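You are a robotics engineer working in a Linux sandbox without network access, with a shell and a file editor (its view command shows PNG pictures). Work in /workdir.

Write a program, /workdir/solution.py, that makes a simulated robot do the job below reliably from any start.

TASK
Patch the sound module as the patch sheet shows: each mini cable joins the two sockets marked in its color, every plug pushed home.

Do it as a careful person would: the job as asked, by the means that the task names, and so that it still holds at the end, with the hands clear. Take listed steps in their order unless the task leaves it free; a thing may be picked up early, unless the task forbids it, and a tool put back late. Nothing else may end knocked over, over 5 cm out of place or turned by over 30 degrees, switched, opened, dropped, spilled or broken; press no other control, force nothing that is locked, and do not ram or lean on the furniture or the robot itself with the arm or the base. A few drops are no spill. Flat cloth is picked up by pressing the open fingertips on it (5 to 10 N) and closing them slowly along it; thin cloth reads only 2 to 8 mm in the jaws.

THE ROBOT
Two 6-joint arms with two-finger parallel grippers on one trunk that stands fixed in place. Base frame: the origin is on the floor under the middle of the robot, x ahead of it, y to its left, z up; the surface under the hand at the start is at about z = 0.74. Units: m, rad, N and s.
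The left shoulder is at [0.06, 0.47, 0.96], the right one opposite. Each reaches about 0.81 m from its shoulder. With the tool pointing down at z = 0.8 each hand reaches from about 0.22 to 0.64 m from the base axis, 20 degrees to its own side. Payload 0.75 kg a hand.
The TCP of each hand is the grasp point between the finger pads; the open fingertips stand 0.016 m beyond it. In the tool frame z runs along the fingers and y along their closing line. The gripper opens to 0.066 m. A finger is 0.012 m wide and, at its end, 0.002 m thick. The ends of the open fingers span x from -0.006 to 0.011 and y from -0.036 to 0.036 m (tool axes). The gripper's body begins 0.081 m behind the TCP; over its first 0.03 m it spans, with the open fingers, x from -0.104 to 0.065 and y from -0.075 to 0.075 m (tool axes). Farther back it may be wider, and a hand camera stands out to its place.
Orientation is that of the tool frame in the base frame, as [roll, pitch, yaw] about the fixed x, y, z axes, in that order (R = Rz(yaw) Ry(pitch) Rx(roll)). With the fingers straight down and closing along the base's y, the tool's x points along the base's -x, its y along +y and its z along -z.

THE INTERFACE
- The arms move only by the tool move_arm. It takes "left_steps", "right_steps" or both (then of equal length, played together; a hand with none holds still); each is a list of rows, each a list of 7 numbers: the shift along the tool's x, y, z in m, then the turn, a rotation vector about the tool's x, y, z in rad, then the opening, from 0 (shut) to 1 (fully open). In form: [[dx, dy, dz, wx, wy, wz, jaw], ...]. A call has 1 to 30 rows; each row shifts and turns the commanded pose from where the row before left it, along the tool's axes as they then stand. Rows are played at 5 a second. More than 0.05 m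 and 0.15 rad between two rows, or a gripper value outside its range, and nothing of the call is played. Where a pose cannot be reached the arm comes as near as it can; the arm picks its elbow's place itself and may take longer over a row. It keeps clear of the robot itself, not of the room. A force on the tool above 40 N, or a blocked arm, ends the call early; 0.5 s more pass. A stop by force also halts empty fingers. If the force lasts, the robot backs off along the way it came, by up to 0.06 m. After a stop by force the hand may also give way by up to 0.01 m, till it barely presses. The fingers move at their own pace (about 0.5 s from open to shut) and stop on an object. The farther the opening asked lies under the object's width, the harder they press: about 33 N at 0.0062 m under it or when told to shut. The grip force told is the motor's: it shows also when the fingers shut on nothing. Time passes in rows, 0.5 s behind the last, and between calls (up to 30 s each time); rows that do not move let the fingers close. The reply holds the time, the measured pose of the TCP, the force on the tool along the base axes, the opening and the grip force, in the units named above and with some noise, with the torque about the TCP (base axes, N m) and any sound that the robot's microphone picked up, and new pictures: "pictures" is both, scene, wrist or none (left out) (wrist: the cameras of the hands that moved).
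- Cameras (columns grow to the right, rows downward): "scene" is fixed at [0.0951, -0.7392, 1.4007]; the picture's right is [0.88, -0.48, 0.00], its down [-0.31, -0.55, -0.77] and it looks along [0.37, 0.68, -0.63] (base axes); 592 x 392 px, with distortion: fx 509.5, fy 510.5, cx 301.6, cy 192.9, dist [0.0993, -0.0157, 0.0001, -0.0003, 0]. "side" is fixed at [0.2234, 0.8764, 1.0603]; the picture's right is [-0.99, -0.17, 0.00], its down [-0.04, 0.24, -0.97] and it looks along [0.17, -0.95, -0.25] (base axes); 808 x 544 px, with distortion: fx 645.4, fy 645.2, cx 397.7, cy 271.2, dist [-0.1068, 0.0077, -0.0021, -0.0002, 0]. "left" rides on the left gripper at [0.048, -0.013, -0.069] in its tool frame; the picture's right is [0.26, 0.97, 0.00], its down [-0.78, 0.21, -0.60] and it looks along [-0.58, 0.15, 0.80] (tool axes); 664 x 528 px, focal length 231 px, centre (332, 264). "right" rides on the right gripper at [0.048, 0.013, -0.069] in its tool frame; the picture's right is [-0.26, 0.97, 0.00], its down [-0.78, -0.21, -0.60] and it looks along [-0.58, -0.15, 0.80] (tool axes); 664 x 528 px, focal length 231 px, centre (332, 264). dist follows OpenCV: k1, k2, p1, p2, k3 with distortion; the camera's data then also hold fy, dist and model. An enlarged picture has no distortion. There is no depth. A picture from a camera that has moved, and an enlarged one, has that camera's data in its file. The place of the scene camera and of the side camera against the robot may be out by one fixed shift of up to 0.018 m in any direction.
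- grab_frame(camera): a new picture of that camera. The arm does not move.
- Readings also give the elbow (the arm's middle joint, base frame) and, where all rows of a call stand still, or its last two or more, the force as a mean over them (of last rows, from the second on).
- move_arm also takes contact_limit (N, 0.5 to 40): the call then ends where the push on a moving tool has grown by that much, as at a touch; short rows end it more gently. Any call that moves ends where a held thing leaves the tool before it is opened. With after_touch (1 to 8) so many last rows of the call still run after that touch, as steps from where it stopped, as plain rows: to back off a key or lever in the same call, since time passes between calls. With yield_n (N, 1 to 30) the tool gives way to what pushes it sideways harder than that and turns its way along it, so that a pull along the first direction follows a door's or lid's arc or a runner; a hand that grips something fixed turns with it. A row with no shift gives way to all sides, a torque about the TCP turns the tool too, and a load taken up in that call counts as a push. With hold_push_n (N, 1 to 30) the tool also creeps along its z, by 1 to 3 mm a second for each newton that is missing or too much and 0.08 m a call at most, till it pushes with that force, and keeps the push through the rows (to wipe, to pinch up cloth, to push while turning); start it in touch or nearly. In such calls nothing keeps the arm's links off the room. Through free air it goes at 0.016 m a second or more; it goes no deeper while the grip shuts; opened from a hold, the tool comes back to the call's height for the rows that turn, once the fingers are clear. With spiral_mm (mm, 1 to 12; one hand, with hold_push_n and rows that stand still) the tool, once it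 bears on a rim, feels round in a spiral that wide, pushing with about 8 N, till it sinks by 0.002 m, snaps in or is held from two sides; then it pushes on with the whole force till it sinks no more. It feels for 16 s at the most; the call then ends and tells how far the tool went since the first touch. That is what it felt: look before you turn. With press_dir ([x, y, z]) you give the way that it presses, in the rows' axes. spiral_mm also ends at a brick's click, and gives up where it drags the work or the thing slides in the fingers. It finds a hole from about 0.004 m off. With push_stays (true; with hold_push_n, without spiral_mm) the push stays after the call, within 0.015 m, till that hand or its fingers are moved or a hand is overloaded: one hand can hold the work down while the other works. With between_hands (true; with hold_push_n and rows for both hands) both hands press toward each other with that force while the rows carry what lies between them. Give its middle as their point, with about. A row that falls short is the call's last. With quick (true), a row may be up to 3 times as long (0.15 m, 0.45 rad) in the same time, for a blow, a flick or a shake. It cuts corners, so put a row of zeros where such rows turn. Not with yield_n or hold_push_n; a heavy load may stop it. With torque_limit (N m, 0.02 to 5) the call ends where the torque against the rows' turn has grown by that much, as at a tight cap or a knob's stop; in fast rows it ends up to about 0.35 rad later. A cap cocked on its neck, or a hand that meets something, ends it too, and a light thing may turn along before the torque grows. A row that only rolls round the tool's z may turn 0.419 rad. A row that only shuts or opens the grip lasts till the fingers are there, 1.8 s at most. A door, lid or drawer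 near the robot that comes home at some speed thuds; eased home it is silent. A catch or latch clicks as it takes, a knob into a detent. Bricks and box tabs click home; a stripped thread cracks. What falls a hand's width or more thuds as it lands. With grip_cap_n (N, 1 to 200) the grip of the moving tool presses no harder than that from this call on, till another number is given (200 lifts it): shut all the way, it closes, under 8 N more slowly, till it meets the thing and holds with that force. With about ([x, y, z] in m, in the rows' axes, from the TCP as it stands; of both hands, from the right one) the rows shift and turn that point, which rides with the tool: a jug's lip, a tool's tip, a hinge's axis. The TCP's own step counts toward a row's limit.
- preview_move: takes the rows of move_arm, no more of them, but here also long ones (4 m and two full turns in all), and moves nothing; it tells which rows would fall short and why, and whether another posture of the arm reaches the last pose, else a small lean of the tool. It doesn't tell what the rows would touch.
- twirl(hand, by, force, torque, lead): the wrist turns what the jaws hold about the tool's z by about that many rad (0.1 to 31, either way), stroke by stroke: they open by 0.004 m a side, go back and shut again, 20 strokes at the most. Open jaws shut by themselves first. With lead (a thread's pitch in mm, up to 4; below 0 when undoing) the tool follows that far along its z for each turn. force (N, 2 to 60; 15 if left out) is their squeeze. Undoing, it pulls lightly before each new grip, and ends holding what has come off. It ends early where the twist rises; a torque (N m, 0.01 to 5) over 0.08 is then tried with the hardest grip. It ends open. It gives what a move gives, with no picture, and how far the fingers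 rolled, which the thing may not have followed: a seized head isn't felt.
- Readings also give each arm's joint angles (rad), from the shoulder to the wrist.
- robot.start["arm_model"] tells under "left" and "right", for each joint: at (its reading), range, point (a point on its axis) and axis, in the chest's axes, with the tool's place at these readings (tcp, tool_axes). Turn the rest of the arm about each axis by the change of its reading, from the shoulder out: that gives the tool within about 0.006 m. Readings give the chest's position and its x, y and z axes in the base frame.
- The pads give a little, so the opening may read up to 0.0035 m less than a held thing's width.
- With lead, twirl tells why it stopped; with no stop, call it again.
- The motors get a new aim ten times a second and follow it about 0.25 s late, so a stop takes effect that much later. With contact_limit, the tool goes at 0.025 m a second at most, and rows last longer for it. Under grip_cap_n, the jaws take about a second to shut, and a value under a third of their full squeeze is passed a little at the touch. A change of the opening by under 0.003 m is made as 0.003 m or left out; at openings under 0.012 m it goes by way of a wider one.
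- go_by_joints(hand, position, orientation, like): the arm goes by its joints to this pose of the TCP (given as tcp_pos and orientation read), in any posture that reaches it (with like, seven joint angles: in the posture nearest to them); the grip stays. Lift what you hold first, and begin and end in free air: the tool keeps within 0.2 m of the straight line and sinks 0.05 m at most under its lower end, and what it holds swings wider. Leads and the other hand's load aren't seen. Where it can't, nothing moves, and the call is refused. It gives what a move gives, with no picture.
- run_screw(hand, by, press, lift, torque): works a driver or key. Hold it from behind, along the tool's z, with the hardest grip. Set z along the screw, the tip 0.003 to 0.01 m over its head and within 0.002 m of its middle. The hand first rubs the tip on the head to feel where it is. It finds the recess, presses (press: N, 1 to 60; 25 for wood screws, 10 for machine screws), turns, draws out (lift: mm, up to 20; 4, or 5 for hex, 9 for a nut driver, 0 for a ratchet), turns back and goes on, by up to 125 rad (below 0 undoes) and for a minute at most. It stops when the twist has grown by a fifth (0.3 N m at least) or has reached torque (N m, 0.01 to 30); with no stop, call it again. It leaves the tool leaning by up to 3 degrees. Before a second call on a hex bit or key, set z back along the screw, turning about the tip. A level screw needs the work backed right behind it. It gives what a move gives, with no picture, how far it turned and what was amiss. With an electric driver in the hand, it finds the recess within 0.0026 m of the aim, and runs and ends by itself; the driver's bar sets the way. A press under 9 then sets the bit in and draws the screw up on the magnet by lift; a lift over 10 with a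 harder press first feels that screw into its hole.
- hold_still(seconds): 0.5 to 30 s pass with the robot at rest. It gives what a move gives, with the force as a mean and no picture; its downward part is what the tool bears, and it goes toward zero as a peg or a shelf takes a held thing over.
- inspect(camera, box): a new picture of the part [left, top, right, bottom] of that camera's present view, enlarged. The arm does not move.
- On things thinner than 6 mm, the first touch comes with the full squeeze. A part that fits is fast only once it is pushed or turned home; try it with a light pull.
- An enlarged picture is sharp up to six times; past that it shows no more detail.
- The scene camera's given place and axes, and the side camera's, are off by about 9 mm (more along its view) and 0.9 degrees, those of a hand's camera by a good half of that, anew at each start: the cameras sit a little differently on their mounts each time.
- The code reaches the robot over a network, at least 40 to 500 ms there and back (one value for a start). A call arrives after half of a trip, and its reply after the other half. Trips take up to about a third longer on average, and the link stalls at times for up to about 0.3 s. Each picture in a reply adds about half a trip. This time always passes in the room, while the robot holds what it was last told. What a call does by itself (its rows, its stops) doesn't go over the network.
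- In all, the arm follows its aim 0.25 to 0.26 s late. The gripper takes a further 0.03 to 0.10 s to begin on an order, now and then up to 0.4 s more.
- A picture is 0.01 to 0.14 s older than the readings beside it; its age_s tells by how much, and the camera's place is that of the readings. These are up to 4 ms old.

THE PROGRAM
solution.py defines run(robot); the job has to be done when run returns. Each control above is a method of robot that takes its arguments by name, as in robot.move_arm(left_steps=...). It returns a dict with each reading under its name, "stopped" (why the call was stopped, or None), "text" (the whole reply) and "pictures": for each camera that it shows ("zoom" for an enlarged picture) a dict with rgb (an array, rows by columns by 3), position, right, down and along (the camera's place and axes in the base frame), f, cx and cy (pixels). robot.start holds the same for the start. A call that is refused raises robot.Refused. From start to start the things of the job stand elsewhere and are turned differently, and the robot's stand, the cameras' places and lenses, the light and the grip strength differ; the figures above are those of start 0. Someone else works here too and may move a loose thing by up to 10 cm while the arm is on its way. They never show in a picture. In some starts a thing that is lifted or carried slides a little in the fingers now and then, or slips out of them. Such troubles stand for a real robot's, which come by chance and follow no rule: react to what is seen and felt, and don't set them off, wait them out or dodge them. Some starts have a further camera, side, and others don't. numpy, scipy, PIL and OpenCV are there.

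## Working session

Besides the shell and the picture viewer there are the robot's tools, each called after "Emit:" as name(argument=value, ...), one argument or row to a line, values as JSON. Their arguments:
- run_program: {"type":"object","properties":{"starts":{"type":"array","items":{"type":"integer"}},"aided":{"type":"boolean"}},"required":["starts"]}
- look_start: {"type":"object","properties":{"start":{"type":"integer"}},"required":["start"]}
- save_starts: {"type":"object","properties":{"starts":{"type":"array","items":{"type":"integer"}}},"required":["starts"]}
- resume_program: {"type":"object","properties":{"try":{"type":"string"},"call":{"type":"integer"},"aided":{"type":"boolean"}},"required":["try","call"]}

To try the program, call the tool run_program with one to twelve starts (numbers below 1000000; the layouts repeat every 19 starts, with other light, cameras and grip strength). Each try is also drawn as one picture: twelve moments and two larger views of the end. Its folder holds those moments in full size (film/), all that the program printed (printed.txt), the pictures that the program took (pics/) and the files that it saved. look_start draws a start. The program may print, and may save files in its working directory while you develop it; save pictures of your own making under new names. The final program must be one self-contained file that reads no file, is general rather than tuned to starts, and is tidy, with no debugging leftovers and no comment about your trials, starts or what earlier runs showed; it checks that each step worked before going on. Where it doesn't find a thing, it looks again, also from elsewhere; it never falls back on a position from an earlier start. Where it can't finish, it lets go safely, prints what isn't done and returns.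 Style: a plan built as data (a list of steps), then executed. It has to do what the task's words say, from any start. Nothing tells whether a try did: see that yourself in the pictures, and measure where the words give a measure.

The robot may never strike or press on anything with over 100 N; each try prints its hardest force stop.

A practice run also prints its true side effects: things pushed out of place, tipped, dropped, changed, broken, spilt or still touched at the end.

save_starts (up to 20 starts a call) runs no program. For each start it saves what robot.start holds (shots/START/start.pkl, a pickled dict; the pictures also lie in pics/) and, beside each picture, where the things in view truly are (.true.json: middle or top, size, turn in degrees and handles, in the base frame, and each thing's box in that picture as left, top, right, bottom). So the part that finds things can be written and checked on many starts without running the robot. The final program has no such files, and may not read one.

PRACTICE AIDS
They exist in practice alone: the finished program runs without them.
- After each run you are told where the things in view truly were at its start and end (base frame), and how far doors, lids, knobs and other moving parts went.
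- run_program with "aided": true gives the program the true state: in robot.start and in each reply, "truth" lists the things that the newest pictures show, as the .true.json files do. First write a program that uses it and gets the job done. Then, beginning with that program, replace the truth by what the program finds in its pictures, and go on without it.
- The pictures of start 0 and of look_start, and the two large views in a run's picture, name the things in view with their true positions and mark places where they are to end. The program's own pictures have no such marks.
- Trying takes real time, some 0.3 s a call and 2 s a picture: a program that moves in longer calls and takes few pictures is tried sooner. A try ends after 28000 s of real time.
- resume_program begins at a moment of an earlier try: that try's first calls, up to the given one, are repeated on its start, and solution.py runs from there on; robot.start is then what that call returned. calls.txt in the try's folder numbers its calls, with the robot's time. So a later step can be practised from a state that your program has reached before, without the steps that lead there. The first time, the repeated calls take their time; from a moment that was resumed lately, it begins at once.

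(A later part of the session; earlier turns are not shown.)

Emit:
run_program(
  starts=[24,25,26,27,28,29,30,31,32,33,34,35],
)

```text
start 24: the program ran to its end; ended at 141 s after 100 calls; force stops 2, the hardest at 40 N; side effects: none; picture: runs/030_start24/film.png
truly, at the start (base frame, m): yellow mini cable middle [0.522, 0.473, 0.742]; yellow mini plug middle [0.425, 0.493, 0.745], turned -90.0 degrees; yellow mini plug middle [0.425, 0.455, 0.745], turned -90.0 degrees; green mini cable middle [0.564, 0.343, 0.742]; green mini plug middle [0.466, 0.331, 0.745], turned -72.0 degrees; green mini plug middle [0.478, 0.295, 0.745], turned -72.0 degrees; red mini cable middle [0.454, -0.214, 0.742]; red mini plug middle [0.364, -0.174, 0.745], turned -106.0 degrees; red mini plug middle [0.356, -0.209, 0.745], turned -102.0 degrees; purple mini cable middle [0.434, 0.246, 0.779]; purple mini plug middle [0.364, 0.289, 0.745], turned -104.0 degrees; purple mini plug middle [0.355, 0.252, 0.745], turned -104.0 degrees; blue mini cable middle [0.595, -0.149, 0.742]; blue mini plug middle [0.508, -0.1, 0.745], turned -108.0 degrees; blue mini plug middle [0.496, -0.136, 0.745], turned -108.0 degrees; orange mini cable middle [0.512, -0.297, 0.742]
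truly, at the end (base frame, m): yellow mini cable middle [0.522, 0.473, 0.742]; yellow mini plug middle [0.425, 0.493, 0.745], turned -90.0 degrees; yellow mini plug middle [0.425, 0.455, 0.745], turned -90.0 degrees; green mini cable middle [0.522, -0.143, 0.757]; green mini plug middle [0.496, -0.193, 0.747], turned 18.0 degrees; green mini plug middle [0.457, -0.189, 0.746], turned -120.0 degrees; red mini cable middle [0.451, -0.223, 0.743]; red mini plug middle [0.364, -0.174, 0.746], turned -107.0 degrees; red mini plug middle [0.355, -0.209, 0.746], turned -108.0 degrees; purple mini cable middle [0.434, 0.246, 0.779]; purple mini plug middle [0.364, 0.289, 0.745], turned -104.0 degrees; purple mini plug middle [0.355, 0.252, 0.745], turned -104.0 degrees; blue mini cable middle [0.595, -0.147, 0.742]; blue mini plug middle [0.508, -0.1, 0.746], turned -108.0 degrees; blue mini plug middle [0.497, -0.135, 0.746], turned -106.0 degrees; orange mini cable middle [0.512, -0.297, 0.742]

start 25: the program ran to its end; ended at 171 s after 94 calls; force stops 0; side effects: none; picture: runs/030_start25/film.png
truly, at the start (base frame, m): yellow mini cable middle [0.552, 0.315, 0.744]; yellow mini plug middle [0.483, 0.386, 0.745], turned -124.0 degrees; yellow mini plug middle [0.462, 0.354, 0.746], turned -124.0 degrees; green mini cable middle [0.506, 0.244, 0.742]; green mini plug middle [0.409, 0.226, 0.745], turned -69.0 degrees; green mini plug middle [0.423, 0.191, 0.745], turned -69.0 degrees; red mini cable middle [0.419, -0.289, 0.742]; red mini plug middle [0.323, -0.267, 0.745], turned -92.0 degrees; red mini plug middle [0.322, -0.305, 0.745], turned -92.0 degrees; purple mini cable middle [0.463, 0.304, 0.742]; purple mini plug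 middle [0.365, 0.313, 0.745], turned -84.0 degrees; purple mini plug middle [0.367, 0.275, 0.745], turned -84.0 degrees; blue mini cable middle [0.407, -0.192, 0.742]; blue mini plug middle [0.308, -0.192, 0.745], turned -78.0 degrees; blue mini plug middle [0.316, -0.23, 0.745], turned -78.0 degrees; orange mini cable middle [0.561, -0.387, 0.742]
truly, at the end (base frame, m): yellow mini cable middle [0.556, 0.32, 0.743]; yellow mini plug middle [0.483, 0.386, 0.745], turned -123.0 degrees; yellow mini plug middle [0.464, 0.355, 0.746], turned -117.0 degrees; green mini cable middle [0.493, -0.218, 0.745]; green mini plug middle [0.376, -0.229, 0.746], turned -66.0 degrees; green mini plug middle [0.452, -0.26, 0.749], turned -127.0 degrees; red mini cable middle [0.419, -0.289, 0.742]; red mini plug middle [0.323, -0.267, 0.746], turned -92.0 degrees; red mini plug middle [0.322, -0.305, 0.746], turned -92.0 degrees; purple mini cable middle [0.463, 0.309, 0.742]; purple mini plug middle [0.367, 0.314, 0.745], turned -77.0 degrees; purple mini plug middle [0.368, 0.275, 0.746], turned -84.0 degrees; blue mini cable middle [0.407, -0.191, 0.742]; blue mini plug middle [0.308, -0.192, 0.745], turned -78.0 degrees; blue mini plug middle [0.316, -0.229, 0.746], turned -76.0 degrees; orange mini cable middle [0.561, -0.387, 0.742]

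start 26: the program ran to its end; ended at 271 s after 188 calls; force stops 0; side effects: red mini a is still touched; red mini is still touched; picture: runs/030_start26/film.png
truly, at the start (base frame, m): yellow mini cable middle [0.631, 0.494, 0.742]; yellow mini plug middle [0.533, 0.506, 0.745], turned -86.0 degrees; yellow mini plug middle [0.535, 0.468, 0.745], turned -86.0 degrees; green mini cable middle [0.459, 0.313, 0.742]; green mini plug middle [0.361, 0.32, 0.745], turned -83.0 degrees; green mini plug middle [0.366, 0.282, 0.745], turned -83.0 degrees; red mini cable middle [0.478, -0.206, 0.742]; red mini plug middle [0.399, -0.175, 0.745], turned -124.0 degrees; red mini plug middle [0.377, -0.207, 0.745], turned -124.0 degrees; purple mini cable middle [0.501, 0.398, 0.742]; purple mini plug middle [0.403, 0.409, 0.745], turned -85.0 degrees; purple mini plug middle [0.406, 0.371, 0.745], turned -85.0 degrees; blue mini cable middle [0.424, -0.074, 0.742]; blue mini plug middle [0.359, -0.003, 0.745], turned -87.0 degrees; blue mini plug middle [0.361, -0.041, 0.745], turned -87.0 degrees; orange mini cable middle [0.561, -0.244, 0.742]
truly, at the end (base frame, m): yellow mini cable middle [0.631, 0.494, 0.742]; yellow mini plug middle [0.533, 0.506, 0.745], turned -86.0 degrees; yellow mini plug middle [0.535, 0.468, 0.745], turned -86.0 degrees; green mini cable middle [0.464, 0.126, 0.843]; green mini plug middle [0.512, 0.169, 0.796], turned 77.0 degrees; green mini plug middle [0.51, 0.122, 0.796], turned -113.0 degrees; red mini cable middle [0.442, 0.039, 1.181]; red mini plug middle [0.486, 0.024, 1.307], turned -80.0 degrees; red mini plug middle [0.428, 0.04, 1.017], turned 52.0 degrees; purple mini cable middle [0.503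, 0.401, 0.742]; purple mini plug middle [0.403, 0.409, 0.746], turned -83.0 degrees; purple mini plug middle [0.411, 0.363, 0.746], turned -78.0 degrees; blue mini cable middle [0.424, -0.074, 0.742]; blue mini plug middle [0.359, -0.003, 0.745], turned -87.0 degrees; blue mini plug middle [0.361, -0.041, 0.745], turned -87.0 degrees; orange mini cable middle [0.561, -0.244, 0.742]

start 27: the program ran to its end; ended at 271 s after 177 calls; force stops 0; side effects: red mini a is still touched; green mini is still touched; picture: runs/030_start27/film.png
truly, at the start (base frame, m): yellow mini cable middle [0.422, 0.287, 0.742]; yellow mini plug middle [0.325, 0.303, 0.745], turned -88.0 degrees; yellow mini plug middle [0.326, 0.266, 0.745], turned -88.0 degrees; green mini cable middle [0.522, 0.159, 0.742]; green mini plug middle [0.426, 0.134, 0.745], turned -65.0 degrees; green mini plug middle [0.442, 0.1, 0.745], turned -65.0 degrees; red mini cable middle [0.465, -0.386, 0.744]; red mini plug middle [0.367, -0.377, 0.746], turned -86.0 degrees; red mini plug middle [0.369, -0.413, 0.745], turned -83.0 degrees; purple mini cable middle [0.42, 0.204, 0.742]; purple mini plug middle [0.322, 0.222, 0.745], turned -89.0 degrees; purple mini plug middle [0.323, 0.184, 0.745], turned -89.0 degrees; blue mini cable middle [0.403, -0.339, 0.742]; blue mini plug middle [0.312, -0.298, 0.745], turned -103.0 degrees; blue mini plug middle [0.304, -0.335, 0.745], turned -103.0 degrees; orange mini cable middle [0.371, -0.434, 0.742]
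truly, at the end (base frame, m): yellow mini cable middle [0.422, 0.287, 0.742]; yellow mini plug middle [0.325, 0.303, 0.745], turned -88.0 degrees; yellow mini plug middle [0.326, 0.266, 0.745], turned -88.0 degrees; green mini cable middle [0.359, -0.065, 0.818]; green mini plug middle [0.396, -0.038, 0.796], turned 131.0 degrees; green mini plug middle [0.397, -0.085, 0.796], turned -159.0 degrees; red mini cable middle [0.393, -0.209, 0.897]; red mini plug middle [0.355, -0.29, 0.904], turned 83.0 degrees; red mini plug middle [0.353, -0.133, 0.801], turned -83.0 degrees; purple mini cable middle [0.42, 0.205, 0.742]; purple mini plug middle [0.322, 0.222, 0.745], turned -89.0 degrees; purple mini plug middle [0.324, 0.184, 0.746], turned -89.0 degrees; blue mini cable middle [0.403, -0.332, 0.742]; blue mini plug middle [0.312, -0.298, 0.746], turned -101.0 degrees; blue mini plug middle [0.302, -0.334, 0.746], turned -96.0 degrees; orange mini cable middle [0.371, -0.434, 0.742]

start 28: the program ran to its end; ended at 271 s after 164 calls; force stops 0; side effects: red mini a is still touched; red mini b is still touched; picture: runs/030_start28/film.png
truly, at the start (base frame, m): yellow mini cable middle [0.423, 0.444, 0.742]; yellow mini plug middle [0.333, 0.486, 0.745], turned -104.0 degrees; yellow mini plug middle [0.324, 0.449, 0.745], turned -104.0 degrees; green mini cable middle [0.472, 0.309, 0.742]; green mini plug middle [0.42, 0.341, 0.745], turned -98.0 degrees; green mini plug middle [0.415, 0.303, 0.745], turned -98.0 degrees; red mini cable middle [0.448, -0.209, 0.742]; red mini plug middle [0.354, -0.18, 0.745], turned -96.0 degrees; red mini plug middle [0.35, -0.217, 0.745], turned -96.0 degrees; purple mini cable middle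 [0.317, 0.361, 0.742]; purple mini plug middle [0.224, 0.395, 0.745], turned -99.0 degrees; purple mini plug middle [0.218, 0.358, 0.745], turned -99.0 degrees; blue mini cable middle [0.403, -0.1, 0.742]; blue mini plug middle [0.305, -0.08, 0.745], turned -90.0 degrees; blue mini plug middle [0.305, -0.118, 0.745], turned -91.0 degrees; orange mini cable middle [0.517, -0.293, 0.742]
truly, at the end (base frame, m): yellow mini cable middle [0.423, 0.444, 0.742]; yellow mini plug middle [0.333, 0.486, 0.745], turned -104.0 degrees; yellow mini plug middle [0.324, 0.449, 0.745], turned -104.0 degrees; green mini cable middle [0.359, 0.14, 0.84]; green mini plug middle [0.325, 0.175, 0.796], turned 167.0 degrees; green mini plug middle [0.324, 0.128, 0.796], turned -78.0 degrees; red mini cable middle [0.264, 0.002, 0.904]; red mini plug middle [0.279, 0.081, 0.818], turned -70.0 degrees; red mini plug middle [0.28, -0.086, 0.906], turned 53.0 degrees; purple mini cable middle [0.317, 0.361, 0.742]; purple mini plug middle [0.224, 0.395, 0.745], turned -99.0 degrees; purple mini plug middle [0.218, 0.358, 0.745], turned -99.0 degrees; blue mini cable middle [0.403, -0.094, 0.742]; blue mini plug middle [0.305, -0.08, 0.746], turned -89.0 degrees; blue mini plug middle [0.306, -0.117, 0.746], turned -86.0 degrees; orange mini cable middle [0.517, -0.293, 0.742]

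start 29: the program ran to its end; ended at 271 s after 150 calls; force stops 2, the hardest at 49 N; side effects: red mini b is still touched; picture: runs/030_start29/film.png
truly, at the start (base frame, m): yellow mini cable middle [0.472, 0.442, 0.742]; yellow mini plug middle [0.382, 0.482, 0.745], turned -103.0 degrees; yellow mini plug middle [0.373, 0.445, 0.745], turned -103.0 degrees; green mini cable middle [0.329, 0.203, 0.786]; green mini plug middle [0.257, 0.231, 0.745], turned -96.0 degrees; green mini plug middle [0.253, 0.193, 0.745], turned -96.0 degrees; red mini cable middle [0.539, -0.167, 0.742]; red mini plug middle [0.438, -0.174, 0.745], turned -64.0 degrees; red mini plug middle [0.454, -0.208, 0.745], turned -64.0 degrees; purple mini cable middle [0.551, 0.398, 0.744]; purple mini plug middle [0.453, 0.411, 0.746], turned -87.0 degrees; purple mini plug middle [0.455, 0.372, 0.745], turned -87.0 degrees; blue mini cable middle [0.375, -0.08, 0.742]; blue mini plug middle [0.276, -0.103, 0.745], turned -54.0 degrees; blue mini plug middle [0.298, -0.134, 0.745], turned -54.0 degrees; orange mini cable middle [0.451, -0.241, 0.742]
truly, at the end (base frame, m): yellow mini cable middle [0.472, 0.442, 0.742]; yellow mini plug middle [0.382, 0.482, 0.745], turned -103.0 degrees; yellow mini plug middle [0.373, 0.445, 0.745], turned -103.0 degrees; green mini cable middle [0.386, 0.144, 0.858]; green mini plug middle [0.426, 0.175, 0.796], turned 110.0 degrees; green mini plug middle [0.425, 0.128, 0.797], turned -74.0 degrees; red mini cable middle [0.362, 0.009, 1.181]; red mini plug middle [0.355, 0.002, 1.018], turned 162.0 degrees; red mini plug middle [0.392, 0.034, 1.307], turned -66.0 degrees; purple mini cable middle [0.551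, 0.398, 0.744]; purple mini plug middle [0.453, 0.411, 0.746], turned -87.0 degrees; purple mini plug middle [0.455, 0.372, 0.745], turned -87.0 degrees; blue mini cable middle [0.375, -0.08, 0.742]; blue mini plug middle [0.276, -0.103, 0.745], turned -54.0 degrees; blue mini plug middle [0.298, -0.134, 0.745], turned -54.0 degrees; orange mini cable middle [0.451, -0.25, 0.742]

start 30: the program ran to its end; ended at 151 s after 100 calls; force stops 3, the hardest at 40 N; side effects: none; picture: runs/030_start30/film.png
truly, at the start (base frame, m): yellow mini cable middle [0.345, 0.387, 0.742]; yellow mini plug middle [0.247, 0.404, 0.745], turned -89.0 degrees; yellow mini plug middle [0.248, 0.366, 0.745], turned -89.0 degrees; green mini cable middle [0.32, 0.158, 0.742]; green mini plug middle [0.24, 0.189, 0.745], turned -124.0 degrees; green mini plug middle [0.219, 0.157, 0.745], turned -124.0 degrees; red mini cable middle [0.509, -0.336, 0.742]; red mini plug middle [0.412, -0.321, 0.745], turned -88.0 degrees; red mini plug middle [0.413, -0.359, 0.745], turned -88.0 degrees; purple mini cable middle [0.439, 0.244, 0.742]; purple mini plug middle [0.357, 0.293, 0.745], turned -118.0 degrees; purple mini plug middle [0.339, 0.26, 0.745], turned -118.0 degrees; blue mini cable middle [0.352, -0.259, 0.742]; blue mini plug middle [0.263, -0.214, 0.745], turned -106.0 degrees; blue mini plug middle [0.253, -0.25, 0.745], turned -106.0 degrees; orange mini cable middle [0.37, -0.4, 0.742]
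truly, at the end (base frame, m): yellow mini cable middle [0.345, 0.387, 0.742]; yellow mini plug middle [0.247, 0.404, 0.745], turned -89.0 degrees; yellow mini plug middle [0.248, 0.366, 0.745], turned -89.0 degrees; green mini cable middle [0.436, -0.312, 0.747]; green mini plug middle [0.438, -0.213, 0.746], turned -153.0 degrees; green mini plug middle [0.304, -0.298, 0.747], turned -98.0 degrees; red mini cable middle [0.509, -0.336, 0.742]; red mini plug middle [0.411, -0.321, 0.746], turned -88.0 degrees; red mini plug middle [0.413, -0.36, 0.745], turned -89.0 degrees; purple mini cable middle [0.437, 0.248, 0.743]; purple mini plug middle [0.352, 0.294, 0.746], turned -117.0 degrees; purple mini plug middle [0.34, 0.263, 0.746], turned -118.0 degrees; blue mini cable middle [0.349, -0.261, 0.742]; blue mini plug middle [0.263, -0.214, 0.745], turned -106.0 degrees; blue mini plug middle [0.25, -0.249, 0.746], turned -107.0 degrees; orange mini cable middle [0.37, -0.4, 0.742]

start 31: the program ran to its end; ended at 272 s after 176 calls; force stops 0; side effects: red mini a is still touched; red mini b is still touched; green mini is still touched; picture: runs/030_start31/film.png
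truly, at the start (base frame, m): yellow mini cable middle [0.452, 0.273, 0.742]; yellow mini plug middle [0.356, 0.298, 0.745], turned -93.0 degrees; yellow mini plug middle [0.354, 0.26, 0.745], turned -93.0 degrees; green mini cable middle [0.566, 0.117, 0.742]; green mini plug middle [0.471, 0.143, 0.745], turned -94.0 degrees; green mini plug middle [0.468, 0.105, 0.745], turned -94.0 degrees; red mini cable middle [0.653, -0.38, 0.742]; red mini plug middle [0.555, -0.373, 0.745], turned -83.0 degrees; red mini plug middle [0.559, -0.411, 0.745], turned -83.0 degrees; purple mini cable middle [0.555, 0.244, 0.742]; purple mini plug middle [0.458, 0.22, 0.745], turned -65.0 degrees; purple mini plug middle [0.474, 0.185, 0.745], turned -65.0 degrees; blue mini cable middle [0.45, -0.31, 0.742]; blue mini plug middle [0.351, -0.295, 0.745], turned -87.0 degrees; blue mini plug middle [0.353, -0.333, 0.745], turned -87.0 degrees; orange mini cable middle [0.463, -0.421, 0.742]
truly, at the end (base frame, m): yellow mini cable middle [0.452, 0.273, 0.742]; yellow mini plug middle [0.356, 0.298, 0.745], turned -93.0 degrees; yellow mini plug middle [0.354, 0.26, 0.745], turned -93.0 degrees; green mini cable middle [0.46, -0.051, 0.819]; green mini plug middle [0.508, -0.029, 0.798], turned 87.0 degrees; green mini plug middle [0.502, -0.076, 0.796], turned -164.0 degrees; red mini cable middle [0.474, -0.182, 0.927]; red mini plug middle [0.451, -0.117, 0.802], turned -37.0 degrees; red mini plug middle [0.464, -0.274, 0.905], turned 153.0 degrees; purple mini cable middle [0.554, 0.245, 0.742]; purple mini plug middle [0.458, 0.22, 0.745], turned -65.0 degrees; purple mini plug middle [0.471, 0.194, 0.746], turned -66.0 degrees; blue mini cable middle [0.45, -0.31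, 0.742]; blue mini plug middle [0.351, -0.295, 0.745], turned -87.0 degrees; blue mini plug middle [0.353, -0.333, 0.745], turned -87.0 degrees; orange mini cable middle [0.463, -0.421, 0.742]

start 32: the program ran to its end; ended at 272 s after 204 calls; force stops 0; side effects: red mini a is still touched; picture: runs/030_start32/film.png
truly, at the start (base frame, m): yellow mini cable middle [0.596, 0.455, 0.742]; yellow mini plug middle [0.498, 0.443, 0.745], turned -72.0 degrees; yellow mini plug middle [0.51, 0.407, 0.745], turned -72.0 degrees; green mini cable middle [0.473, 0.273, 0.742]; green mini plug middle [0.377, 0.3, 0.745], turned -94.0 degrees; green mini plug middle [0.374, 0.262, 0.745], turned -95.0 degrees; red mini cable middle [0.511, -0.224, 0.742]; red mini plug middle [0.413, -0.213, 0.745], turned -85.0 degrees; red mini plug middle [0.416, -0.251, 0.745], turned -85.0 degrees; purple mini cable middle [0.604, 0.355, 0.742]; purple mini plug middle [0.505, 0.366, 0.745], turned -85.0 degrees; purple mini plug middle [0.509, 0.328, 0.745], turned -85.0 degrees; blue mini cable middle [0.56, -0.156, 0.742]; blue mini plug middle [0.461, -0.142, 0.745], turned -87.0 degrees; blue mini plug middle [0.463, -0.18, 0.745], turned -87.0 degrees; orange mini cable middle [0.553, -0.351, 0.742]
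truly, at the end (base frame, m): yellow mini cable middle [0.596, 0.455, 0.742]; yellow mini plug middle [0.498, 0.443, 0.745], turned -72.0 degrees; yellow mini plug middle [0.51, 0.407, 0.745], turned -72.0 degrees; green mini cable middle [0.372, 0.053, 0.834]; green mini plug middle [0.419, 0.111, 0.796], turned 68.0 degrees; green mini plug middle [0.424, 0.064, 0.796], turned -115.0 degrees; red mini cable middle [0.372, -0.023, 0.832]; red mini plug middle [0.351, 0.026, 0.88], turned -68.0 degrees; red mini plug middle [0.477, -0.025, 0.796], turned 158.0 degrees; purple mini cable middle [0.604, 0.355, 0.742]; purple mini plug middle [0.505, 0.366, 0.745], turned -85.0 degrees; purple mini plug middle [0.509, 0.328, 0.746], turned -85.0 degrees; blue mini cable middle [0.557, -0.156, 0.743]; blue mini plug middle [0.462, -0.141, 0.746], turned -83.0 degrees; blue mini plug middle [0.459, -0.185, 0.746], turned -85.0 degrees; orange mini cable middle [0.553, -0.351, 0.743]

start 33: the program ran to its end; ended at 267 s after 182 calls; force stops 3, the hardest at 46 N; side effects: none; picture: runs/030_start33/film.png
truly, at the start (base frame, m): yellow mini cable middle [0.628, 0.35, 0.742]; yellow mini plug middle [0.531, 0.331, 0.745], turned -68.0 degrees; yellow mini plug middle [0.545, 0.296, 0.745], turned -68.0 degrees; green mini cable middle [0.576, 0.158, 0.742]; green mini plug middle [0.488, 0.178, 0.745], turned -102.0 degrees; green mini plug middle [0.48, 0.141, 0.745], turned -102.0 degrees; red mini cable middle [0.466, -0.341, 0.742]; red mini plug middle [0.371, -0.312, 0.745], turned -96.0 degrees; red mini plug middle [0.367, -0.35, 0.745], turned -96.0 degrees; purple mini cable middle [0.492, 0.208, 0.742]; purple mini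 plug middle [0.395, 0.212, 0.745], turned -87.0 degrees; purple mini plug middle [0.397, 0.174, 0.745], turned -87.0 degrees; blue mini cable middle [0.557, -0.292, 0.742]; blue mini plug middle [0.461, -0.265, 0.745], turned -94.0 degrees; blue mini plug middle [0.458, -0.303, 0.745], turned -94.0 degrees; orange mini cable middle [0.602, -0.458, 0.742]
truly, at the end (base frame, m): yellow mini cable middle [0.628, 0.35, 0.742]; yellow mini plug middle [0.531, 0.331, 0.745], turned -68.0 degrees; yellow mini plug middle [0.545, 0.296, 0.745], turned -68.0 degrees; green mini cable middle [0.53, -0.001, 0.842]; green mini plug middle [0.479, -0.033, 0.796], turned 142.0 degrees; green mini plug middle [0.478, 0.014, 0.796], turned 52.0 degrees; red mini cable middle [0.44, -0.39, 0.762]; red mini plug middle [0.5, -0.463, 0.746], turned 3.0 degrees; red mini plug middle [0.439, -0.362, 0.746], turned 44.0 degrees; purple mini cable middle [0.49, 0.212, 0.742]; purple mini plug middle [0.394, 0.212, 0.746], turned -85.0 degrees; purple mini plug middle [0.396, 0.174, 0.746], turned -86.0 degrees; blue mini cable middle [0.557, -0.292, 0.742]; blue mini plug middle [0.462, -0.262, 0.745], turned -97.0 degrees; blue mini plug middle [0.458, -0.303, 0.745], turned -94.0 degrees; orange mini cable middle [0.603, -0.459, 0.742]

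start 34: the program ran to its end; ended at 272 s after 185 calls; force stops 0; side effects: red mini a is still touched; red mini is still touched; picture: runs/030_start34/film.png
truly, at the start (base frame, m): yellow mini cable middle [0.4, 0.426, 0.742]; yellow mini plug middle [0.301, 0.432, 0.745], turned -82.0 degrees; yellow mini plug middle [0.306, 0.395, 0.745], turned -82.0 degrees; green mini cable middle [0.488, 0.258, 0.742]; green mini plug middle [0.421, 0.29, 0.745], turned -127.0 degrees; green mini plug middle [0.398, 0.26, 0.745], turned -127.0 degrees; red mini cable middle [0.54, -0.212, 0.743]; red mini plug middle [0.442, -0.207, 0.746], turned -82.0 degrees; red mini plug middle [0.446, -0.245, 0.745], turned -82.0 degrees; purple mini cable middle [0.411, 0.324, 0.742]; purple mini plug middle [0.318, 0.349, 0.745], turned -100.0 degrees; purple mini plug middle [0.311, 0.312, 0.745], turned -100.0 degrees; blue mini cable middle [0.414, -0.196, 0.742]; blue mini plug middle [0.321, -0.162, 0.745], turned -99.0 degrees; blue mini plug middle [0.315, -0.199, 0.745], turned -99.0 degrees; orange mini cable middle [0.352, -0.328, 0.742]
truly, at the end (base frame, m): yellow mini cable middle [0.4, 0.426, 0.742]; yellow mini plug middle [0.301, 0.432, 0.745], turned -82.0 degrees; yellow mini plug middle [0.306, 0.395, 0.745], turned -82.0 degrees; green mini cable middle [0.439, 0.114, 0.819]; green mini plug middle [0.39, 0.081, 0.796], turned -141.0 degrees; green mini plug middle [0.391, 0.128, 0.796], turned 34.0 degrees; red mini cable middle [0.42, 0.012, 0.824]; red mini plug middle [0.433, -0.014, 0.796], turned 160.0 degrees; red mini plug middle [0.344, 0.035, 0.796], turned -85.0 degrees; purple mini cable middle [0.411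, 0.324, 0.742]; purple mini plug middle [0.318, 0.349, 0.745], turned -100.0 degrees; purple mini plug middle [0.311, 0.312, 0.746], turned -100.0 degrees; blue mini cable middle [0.415, -0.193, 0.743]; blue mini plug middle [0.322, -0.162, 0.746], turned -98.0 degrees; blue mini plug middle [0.315, -0.199, 0.746], turned -97.0 degrees; orange mini cable middle [0.352, -0.328, 0.742]

start 35: the program ran to its end; ended at 271 s after 181 calls; force stops 1, the hardest at 42 N; side effects: red mini a is still touched; red mini b is still touched; picture: runs/030_start35/film.png
truly, at the start (base frame, m): yellow mini cable middle [0.557, 0.347, 0.744]; yellow mini plug middle [0.46, 0.383, 0.746], turned -103.0 degrees; yellow mini plug middle [0.462, 0.345, 0.746], turned -101.0 degrees; green mini cable middle [0.427, 0.222, 0.742]; green mini plug middle [0.334, 0.259, 0.745], turned -97.0 degrees; green mini plug middle [0.33, 0.222, 0.745], turned -97.0 degrees; red mini cable middle [0.58, -0.282, 0.744]; red mini plug middle [0.475, -0.288, 0.745], turned -80.0 degrees; red mini plug middle [0.496, -0.324, 0.745], turned -79.0 degrees; purple mini cable middle [0.517, 0.294, 0.742]; purple mini plug middle [0.42, 0.287, 0.745], turned -75.0 degrees; purple mini plug middle [0.426, 0.253, 0.745], turned -74.0 degrees; blue mini cable middle [0.574, -0.246, 0.742]; blue mini plug middle [0.486, -0.208, 0.745], turned -101.0 degrees; blue mini plug middle [0.472, -0.242, 0.745], turned -103.0 degrees; orange mini cable middle [0.41, -0.327, 0.742]
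truly, at the end (base frame, m): yellow mini cable middle [0.557, 0.347, 0.744]; yellow mini plug middle [0.46, 0.383, 0.746], turned -103.0 degrees; yellow mini plug middle [0.462, 0.344, 0.746], turned -101.0 degrees; green mini cable middle [0.438, 0.04, 0.822]; green mini plug middle [0.475, 0.064, 0.796], turned 110.0 degrees; green mini plug middle [0.474, 0.017, 0.796], turned -163.0 degrees; red mini cable middle [0.548, -0.003, 0.889]; red mini plug middle [0.515, -0.077, 0.803], turned 165.0 degrees; red mini plug middle [0.528, 0.101, 0.893], turned -100.0 degrees; purple mini cable middle [0.517, 0.294, 0.742]; purple mini plug middle [0.42, 0.287, 0.746], turned -75.0 degrees; purple mini plug middle [0.426, 0.252, 0.746], turned -74.0 degrees; blue mini cable middle [0.574, -0.246, 0.742]; blue mini plug middle [0.486, -0.208, 0.745], turned -101.0 degrees; blue mini plug middle [0.472, -0.242, 0.745], turned -103.0 degrees; orange mini cable middle [0.41, -0.325, 0.742]
```

```bash
cd /workdir && wc -l src/*.py
```

```text
   100 src/a_geometry.py
   124 src/b_arm.py
    82 src/c_picture.py
   194 src/d_board.py
   205 src/e_plug.py
    77 src/f_world.py
   230 src/g_rig.py
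   130 src/h_survey.py
   447 src/i_hold.py
   334 src/j_socket.py
    86 src/k_job.py
     7 src/l_run.py
  2016 total
```

```bash
cd /workdir && cat exp/lg.sh && for s in 24 25; do echo "=== $s"; W=170 exp/lg.sh 030_start$s; done
```

```text
#!/bin/bash
cut -c1-${W:-130} /workdir/runs/$1/out.txt | sed -E 's/ cpu=[0-9]+ w=[0-9:]+//; s/ +/ /g' | grep -v -E "^ (${X:-zzz}|option|aim|feel)" 
=== 24
 order ('green', 'yellow', 'red', 'purple', 'blue', 'orange')
[8 t=8] pick green
 pick [0.47, inf, 1.47, inf] left [0.437 0.319 0.733] 85.0 0.031000000000000003
 over [ -5.4 4.1 -35.2] [0.4422 0.3224 0.7414] [-0.94 -0.35 0.02] [ 1.6 -0.5 1.2]
 over [-1.6 1.3 1.4] [0.4434 0.3239 0.7406] [-0.93 -0.36 -0.03] [-2.4 0.3 1.2]
 touch 4.2 0.7567 [-10.4 3.3 12.9]
 shut 0.0098 [ 3.9 -1.7 -3.6]
 resting [ 0. 0. -0.] 240 0.9 [ 0.3 0.4 -0.4 -0.6 0.4 -0.1] 0.067
[18 t=27] swivel left
 swivel 43 0.0137 [ 1.8 9.7 21.9]
 grip 1.09 back 32.6 depth 3.5 [70.3 -2.2]
 swivel 43 0.0138 [ 1.3 5.2 14.2]
 grip 1.11 back 32.6 depth 3.4 [70.5 -2.4]
 swivel 43 0.0139 [ 0. 5.8 14. ]
 grip 1.12 back 32.6 depth 3.5 [70.4 -2.1]
[27 t=39] lift left
[30 t=51] take_hanging right
 approach -10 28 0.054 [ 1.28 0.11 1.65 -0.98 0.93 0.76] [0.44 0. 0.973] [ 0. -0. -1.]
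 approach -10 28 0.057 [ 1.2 0.23 1.62 -1.13 0.8 0.88] [0.444 0.004 0.982] [ 0.06 0.03 -1. ]
 home [-60.6 2.2 49.4] 5.1 [-0.01 0. -1. ] [-1.1 -3. 0.2]
 home [-11.3 1.1 11.6] 4.4 [ 0.06 0.02 -1. ] [-2.1 -5.5 -1.2]
 home [ 3.3 1.8 -1.7] 1.4 [ 0.07 0.03 -1. ] [-0.3 0.4 1.9]
 home [ 0.5 -0.2 -3.8] 1.0 [ 0.05 0.04 -1. ] [ 2.6 4.3 -1.3]
 home [-0.2 1.2 1. ] 0.0 [ 0.07 0.04 -1. ] [ 1.5 1.5 -1.8]
 shut 0.0095 [ 0.3 1.8 -1. ]
 grip 1.21 back 34.6 depth 10.2 [53.2 9.3]
[47 t=67] take_hanging left
[47 t=67] spread
 approach 20 -28 0.043 [-1.29 0.58 0.94 0.92 1.45 -0.43] [0.431 0.01 0.994] [ 0. 0.29 -0.96]
 home [-58.8 -8.9 55.4] 6.7 [-0.08 0.34 -0.94] [-2. 7.5 -2.5]
 home [-17. 4.3 12.1] 0.7 [-0.11 0.33 -0.94] [-3.4 9.2 -3.6]
 home [ 0.9 2.8 -3.9] 2.7 [-0.07 0.32 -0.94] [-2.7 6.5 -1. ]
 home [1.7 3. 1.3] 0.5 [-0.07 0.33 -0.94] [ 3.6 -9.6 1.6]
 shut 0.0095 [-1. 3.1 -0.2]
 grip 1.09 back 35.5 depth 12.4 [ 50.8 -13.3]
[64 t=90] spread
 STOPPED 65 stopped in row 17 (left hand): the arm was blocked; the commanded pose is now the measured one
green: a move ended early (stopped in row 17 (left hand): the arm was blocked; the commanded pose is now the measured one)
[66 t=96] recover green
 grip 1.08 back 36.3 depth 13.9 [ 46.7 -10.1]
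 grip 0.91 back 33.0 depth 7.3 [ 82.8 -29.2]
[70 t=98] take_hanging right
[70 t=98] spread
 STOPPED 71 stopped in row 7 (left hand): the arm was blocked; the commanded pose is now the measured one
green: a move ended early (stopped in row 7 (left hand): the arm was blocked; the commanded pose is now the measured one)
[72 t=102] recover green
 grip 1.16 back 35.3 depth 12.5 [ 58.1 -14.3]
 grip 0.99 back 32.8 depth 7.3 [ 102. -179.8]
[76 t=104] take_hanging right
[76 t=104] spread
 STOPPED 77 stopped in row 6 (left hand): the force on the tool passed its limit at 40 N (the readings are from after the stop); the commanded pose is now the measured 
green: a move ended early (stopped in row 6 (left hand): the force on the tool passed its limit at 40 N (the readings are from after the stop); the commanded pose is now 
[78 t=108] recover green
 grip 1.13 back 36.5 depth 14.2 [43.3 -7.2]
 grip 1.01 back 32.7 depth 8.0 [ 99.2 -177.4]
[82 t=109] take_hanging right
[82 t=109] spread
 STOPPED 83 stopped in row 5 (left hand): the arm was blocked; the commanded pose is now the measured one
green: a move ended early (stopped in row 5 (left hand): the arm was blocked; the commanded pose is now the measured one)
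[84 t=113] recover green
 grip 1.17 back 35.9 depth 13.3 [45. -7.9]
 grip 0.99 back 32.6 depth 8.2 [ 99.2 -176.6]
[88 t=114] put_down
[88 t=114] spread
 STOPPED 89 stopped in row 6 (left hand): the force on the tool passed its limit at 40 N (the readings are from after the stop); the commanded pose is now the measured 
[92 t=120] lift right
 resting [0. 0. 0.005] 120 1.4 [-0.4 0.4 0.5 1.1 -0.4 -0.1] 0.119
end 22:40:47 140.8 set()
=== 25
 order ('green', 'yellow', 'red', 'purple', 'blue', 'orange')
[8 t=9] pick green
 pick [1.43, inf, 0.47, inf] left [0.389 0.214 0.742] 85.0 0.031000000000000003
 over [ -0.6 4.3 -42.7] [0.3872 0.2162 0.7405] [-0.92 -0.39 -0.02] [ 1.1 -2.2 2. ]
 over [1.4 0.1 1.6] [0.386 0.2155 0.7421] [-0.92 -0.39 -0.01] [ 2. -1.1 1.6]
 touch 6.6 0.7549 [-2.2 0. 15.4]
 shut 0.0096 [ 4.3 -2.6 -2.8]
 resting [0. 0. 0.002] 240 1.0 [ 0.4 0.3 -0.2 -0.7 0.2 0.3] 0.066
[18 t=32] swivel left
 swivel 43 0.0048 [0.4 1.2 2.6]
 grip 1.07 back 32.7 depth 3.1 [71.3 -2.5]
 swivel 43 0.0033 [0.8 1.9 9.7]
 grip 1.06 back 32.7 depth 3.2 [68.6 -2.9]
 swivel 43 0.0034 [-0.3 3. 11.6]
 grip 1.03 back 32.7 depth 3.0 [68.6 -3.1]
[27 t=47] lift left
[30 t=60] take_hanging right
 approach 0 28 0.051 [ 1.25 -0.02 1.76 -0.84 0.8 0.52] [0.411 0. 0.973] [ 0. -0. -1.]
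 approach 0 28 0.052 [ 1.21 0.09 1.67 -0.88 0.71 0.52] [0.399 0.01 1.005] [ 0.04 0.03 -1. ]
 home [-57.9 1. 51.1] 2.2 [ 0.06 0.05 -1. ] [-2.2 -4.8 -1.6]
 home [-16.4 0.8 15.9] 1.6 [ 0.05 0.05 -1. ] [-2.4 -5.8 -1. ]
 home [ 1.1 0.5 -1.3] 0.7 [ 0.02 0.03 -1. ] [-2.3 -5.1 -1.3]
 shut 0.0091 [-1.9 -3.7 -0.4]
 grip 1.15 back 34.0 depth 14.2 [50.8 9. ]
[43 t=77] take_hanging left
[43 t=77] spread
 approach 30 -21 0.043 [-1.35 0.69 0.74 0.96 1.6 -0.54] [ 0.408 -0.004 0.999] [ 0.05 0.32 -0.95]
 home [-66.5 10.3 57.5] 0.4 [ 0.05 0.34 -0.94] [-1.5 11.1 -3.8]
 home [-12.6 3.3 12. ] 0.7 [ 0.06 0.34 -0.94] [ 0. -2.7 1.8]
 home [ 0.6 -1.2 0.5] 0.2 [ 0.06 0.35 -0.94] [ 1.6 -2.9 1.8]
 shut 0.0096 [ 0.2 -3.2 1.1]
 grip 1.09 back 33.5 depth 12.3 [46.7 -9.3]
[58 t=103] spread
 STOPPED 59 stopped in row 18 (left hand): the arm was blocked; the commanded pose is now the measured one
green: a move ended early (stopped in row 18 (left hand): the arm was blocked; the commanded pose is now the measured one)
[60 t=110] recover green
 grip 1.12 back 33.6 depth 12.3 [47. -8.1]
 grip 0.84 back 33.0 depth 13.6 [ 93.5 -176.7]
[64 t=113] hover ('right', (1, 2), 48)
 hover 1.34 [ 1. 0.87 1.31 -1.24 0.52 1.52]
 STOPPED 65 stopped in row 13 (left hand): the arm was blocked; the commanded pose is now the measured one
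 STOPPED 66 stopped in row 7 (left hand): the arm was blocked; the commanded pose is now the measured one
green: a move ended early (stopped in row 7 (left hand): the arm was blocked; the commanded pose is now the measured one)
[66 t=119] recover green
 grip 1.23 back 33.8 depth 12.2 [42.5 -5.7]
 grip 0.87 back 34.5 depth 20.2 [56.1 -7.9]
[70 t=122] hover ('right', (1, 2), 48)
 hover 1.69 [ 0.69 0.9 1.31 1.45 0.57 -1.78]
 STOPPED 71 stopped in row 9 (left hand): the arm was blocked; the commanded pose is now the measured one
green: a move ended early (stopped in row 9 (left hand): the arm was blocked; the commanded pose is now the measured one)
[72 t=128] recover green
 grip 1.22 back 34.5 depth 13.8 [41.5 -5.7]
 grip 0.86 back 36.9 depth 26.7 [52.8 -8.4]
[76 t=130] take_hanging right
[76 t=130] spread
 STOPPED 77 stopped in row 8 (left hand): the arm was blocked; the commanded pose is now the measured one
green: a move ended early (stopped in row 8 (left hand): the arm was blocked; the commanded pose is now the measured one)
[78 t=136] recover green
 grip 1.13 back 34.4 depth 13.3 [41.1 -5.2]
 grip 0.9 back 33.3 depth 17.9 [ 90.7 -134.5]
[82 t=138] put_down
[82 t=138] spread
 STOPPED 83 stopped in row 7 (left hand): the arm was blocked; the commanded pose is now the measured one
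[86 t=146] lift right
 HEARD 89 heard: thud, thud
 resting [0.06 0.05 0.005] 120 2.5 [-0.3 0.5 0.4 1. -0.4 -0.2] 0.068
end 22:43:17 170.1 set()
```

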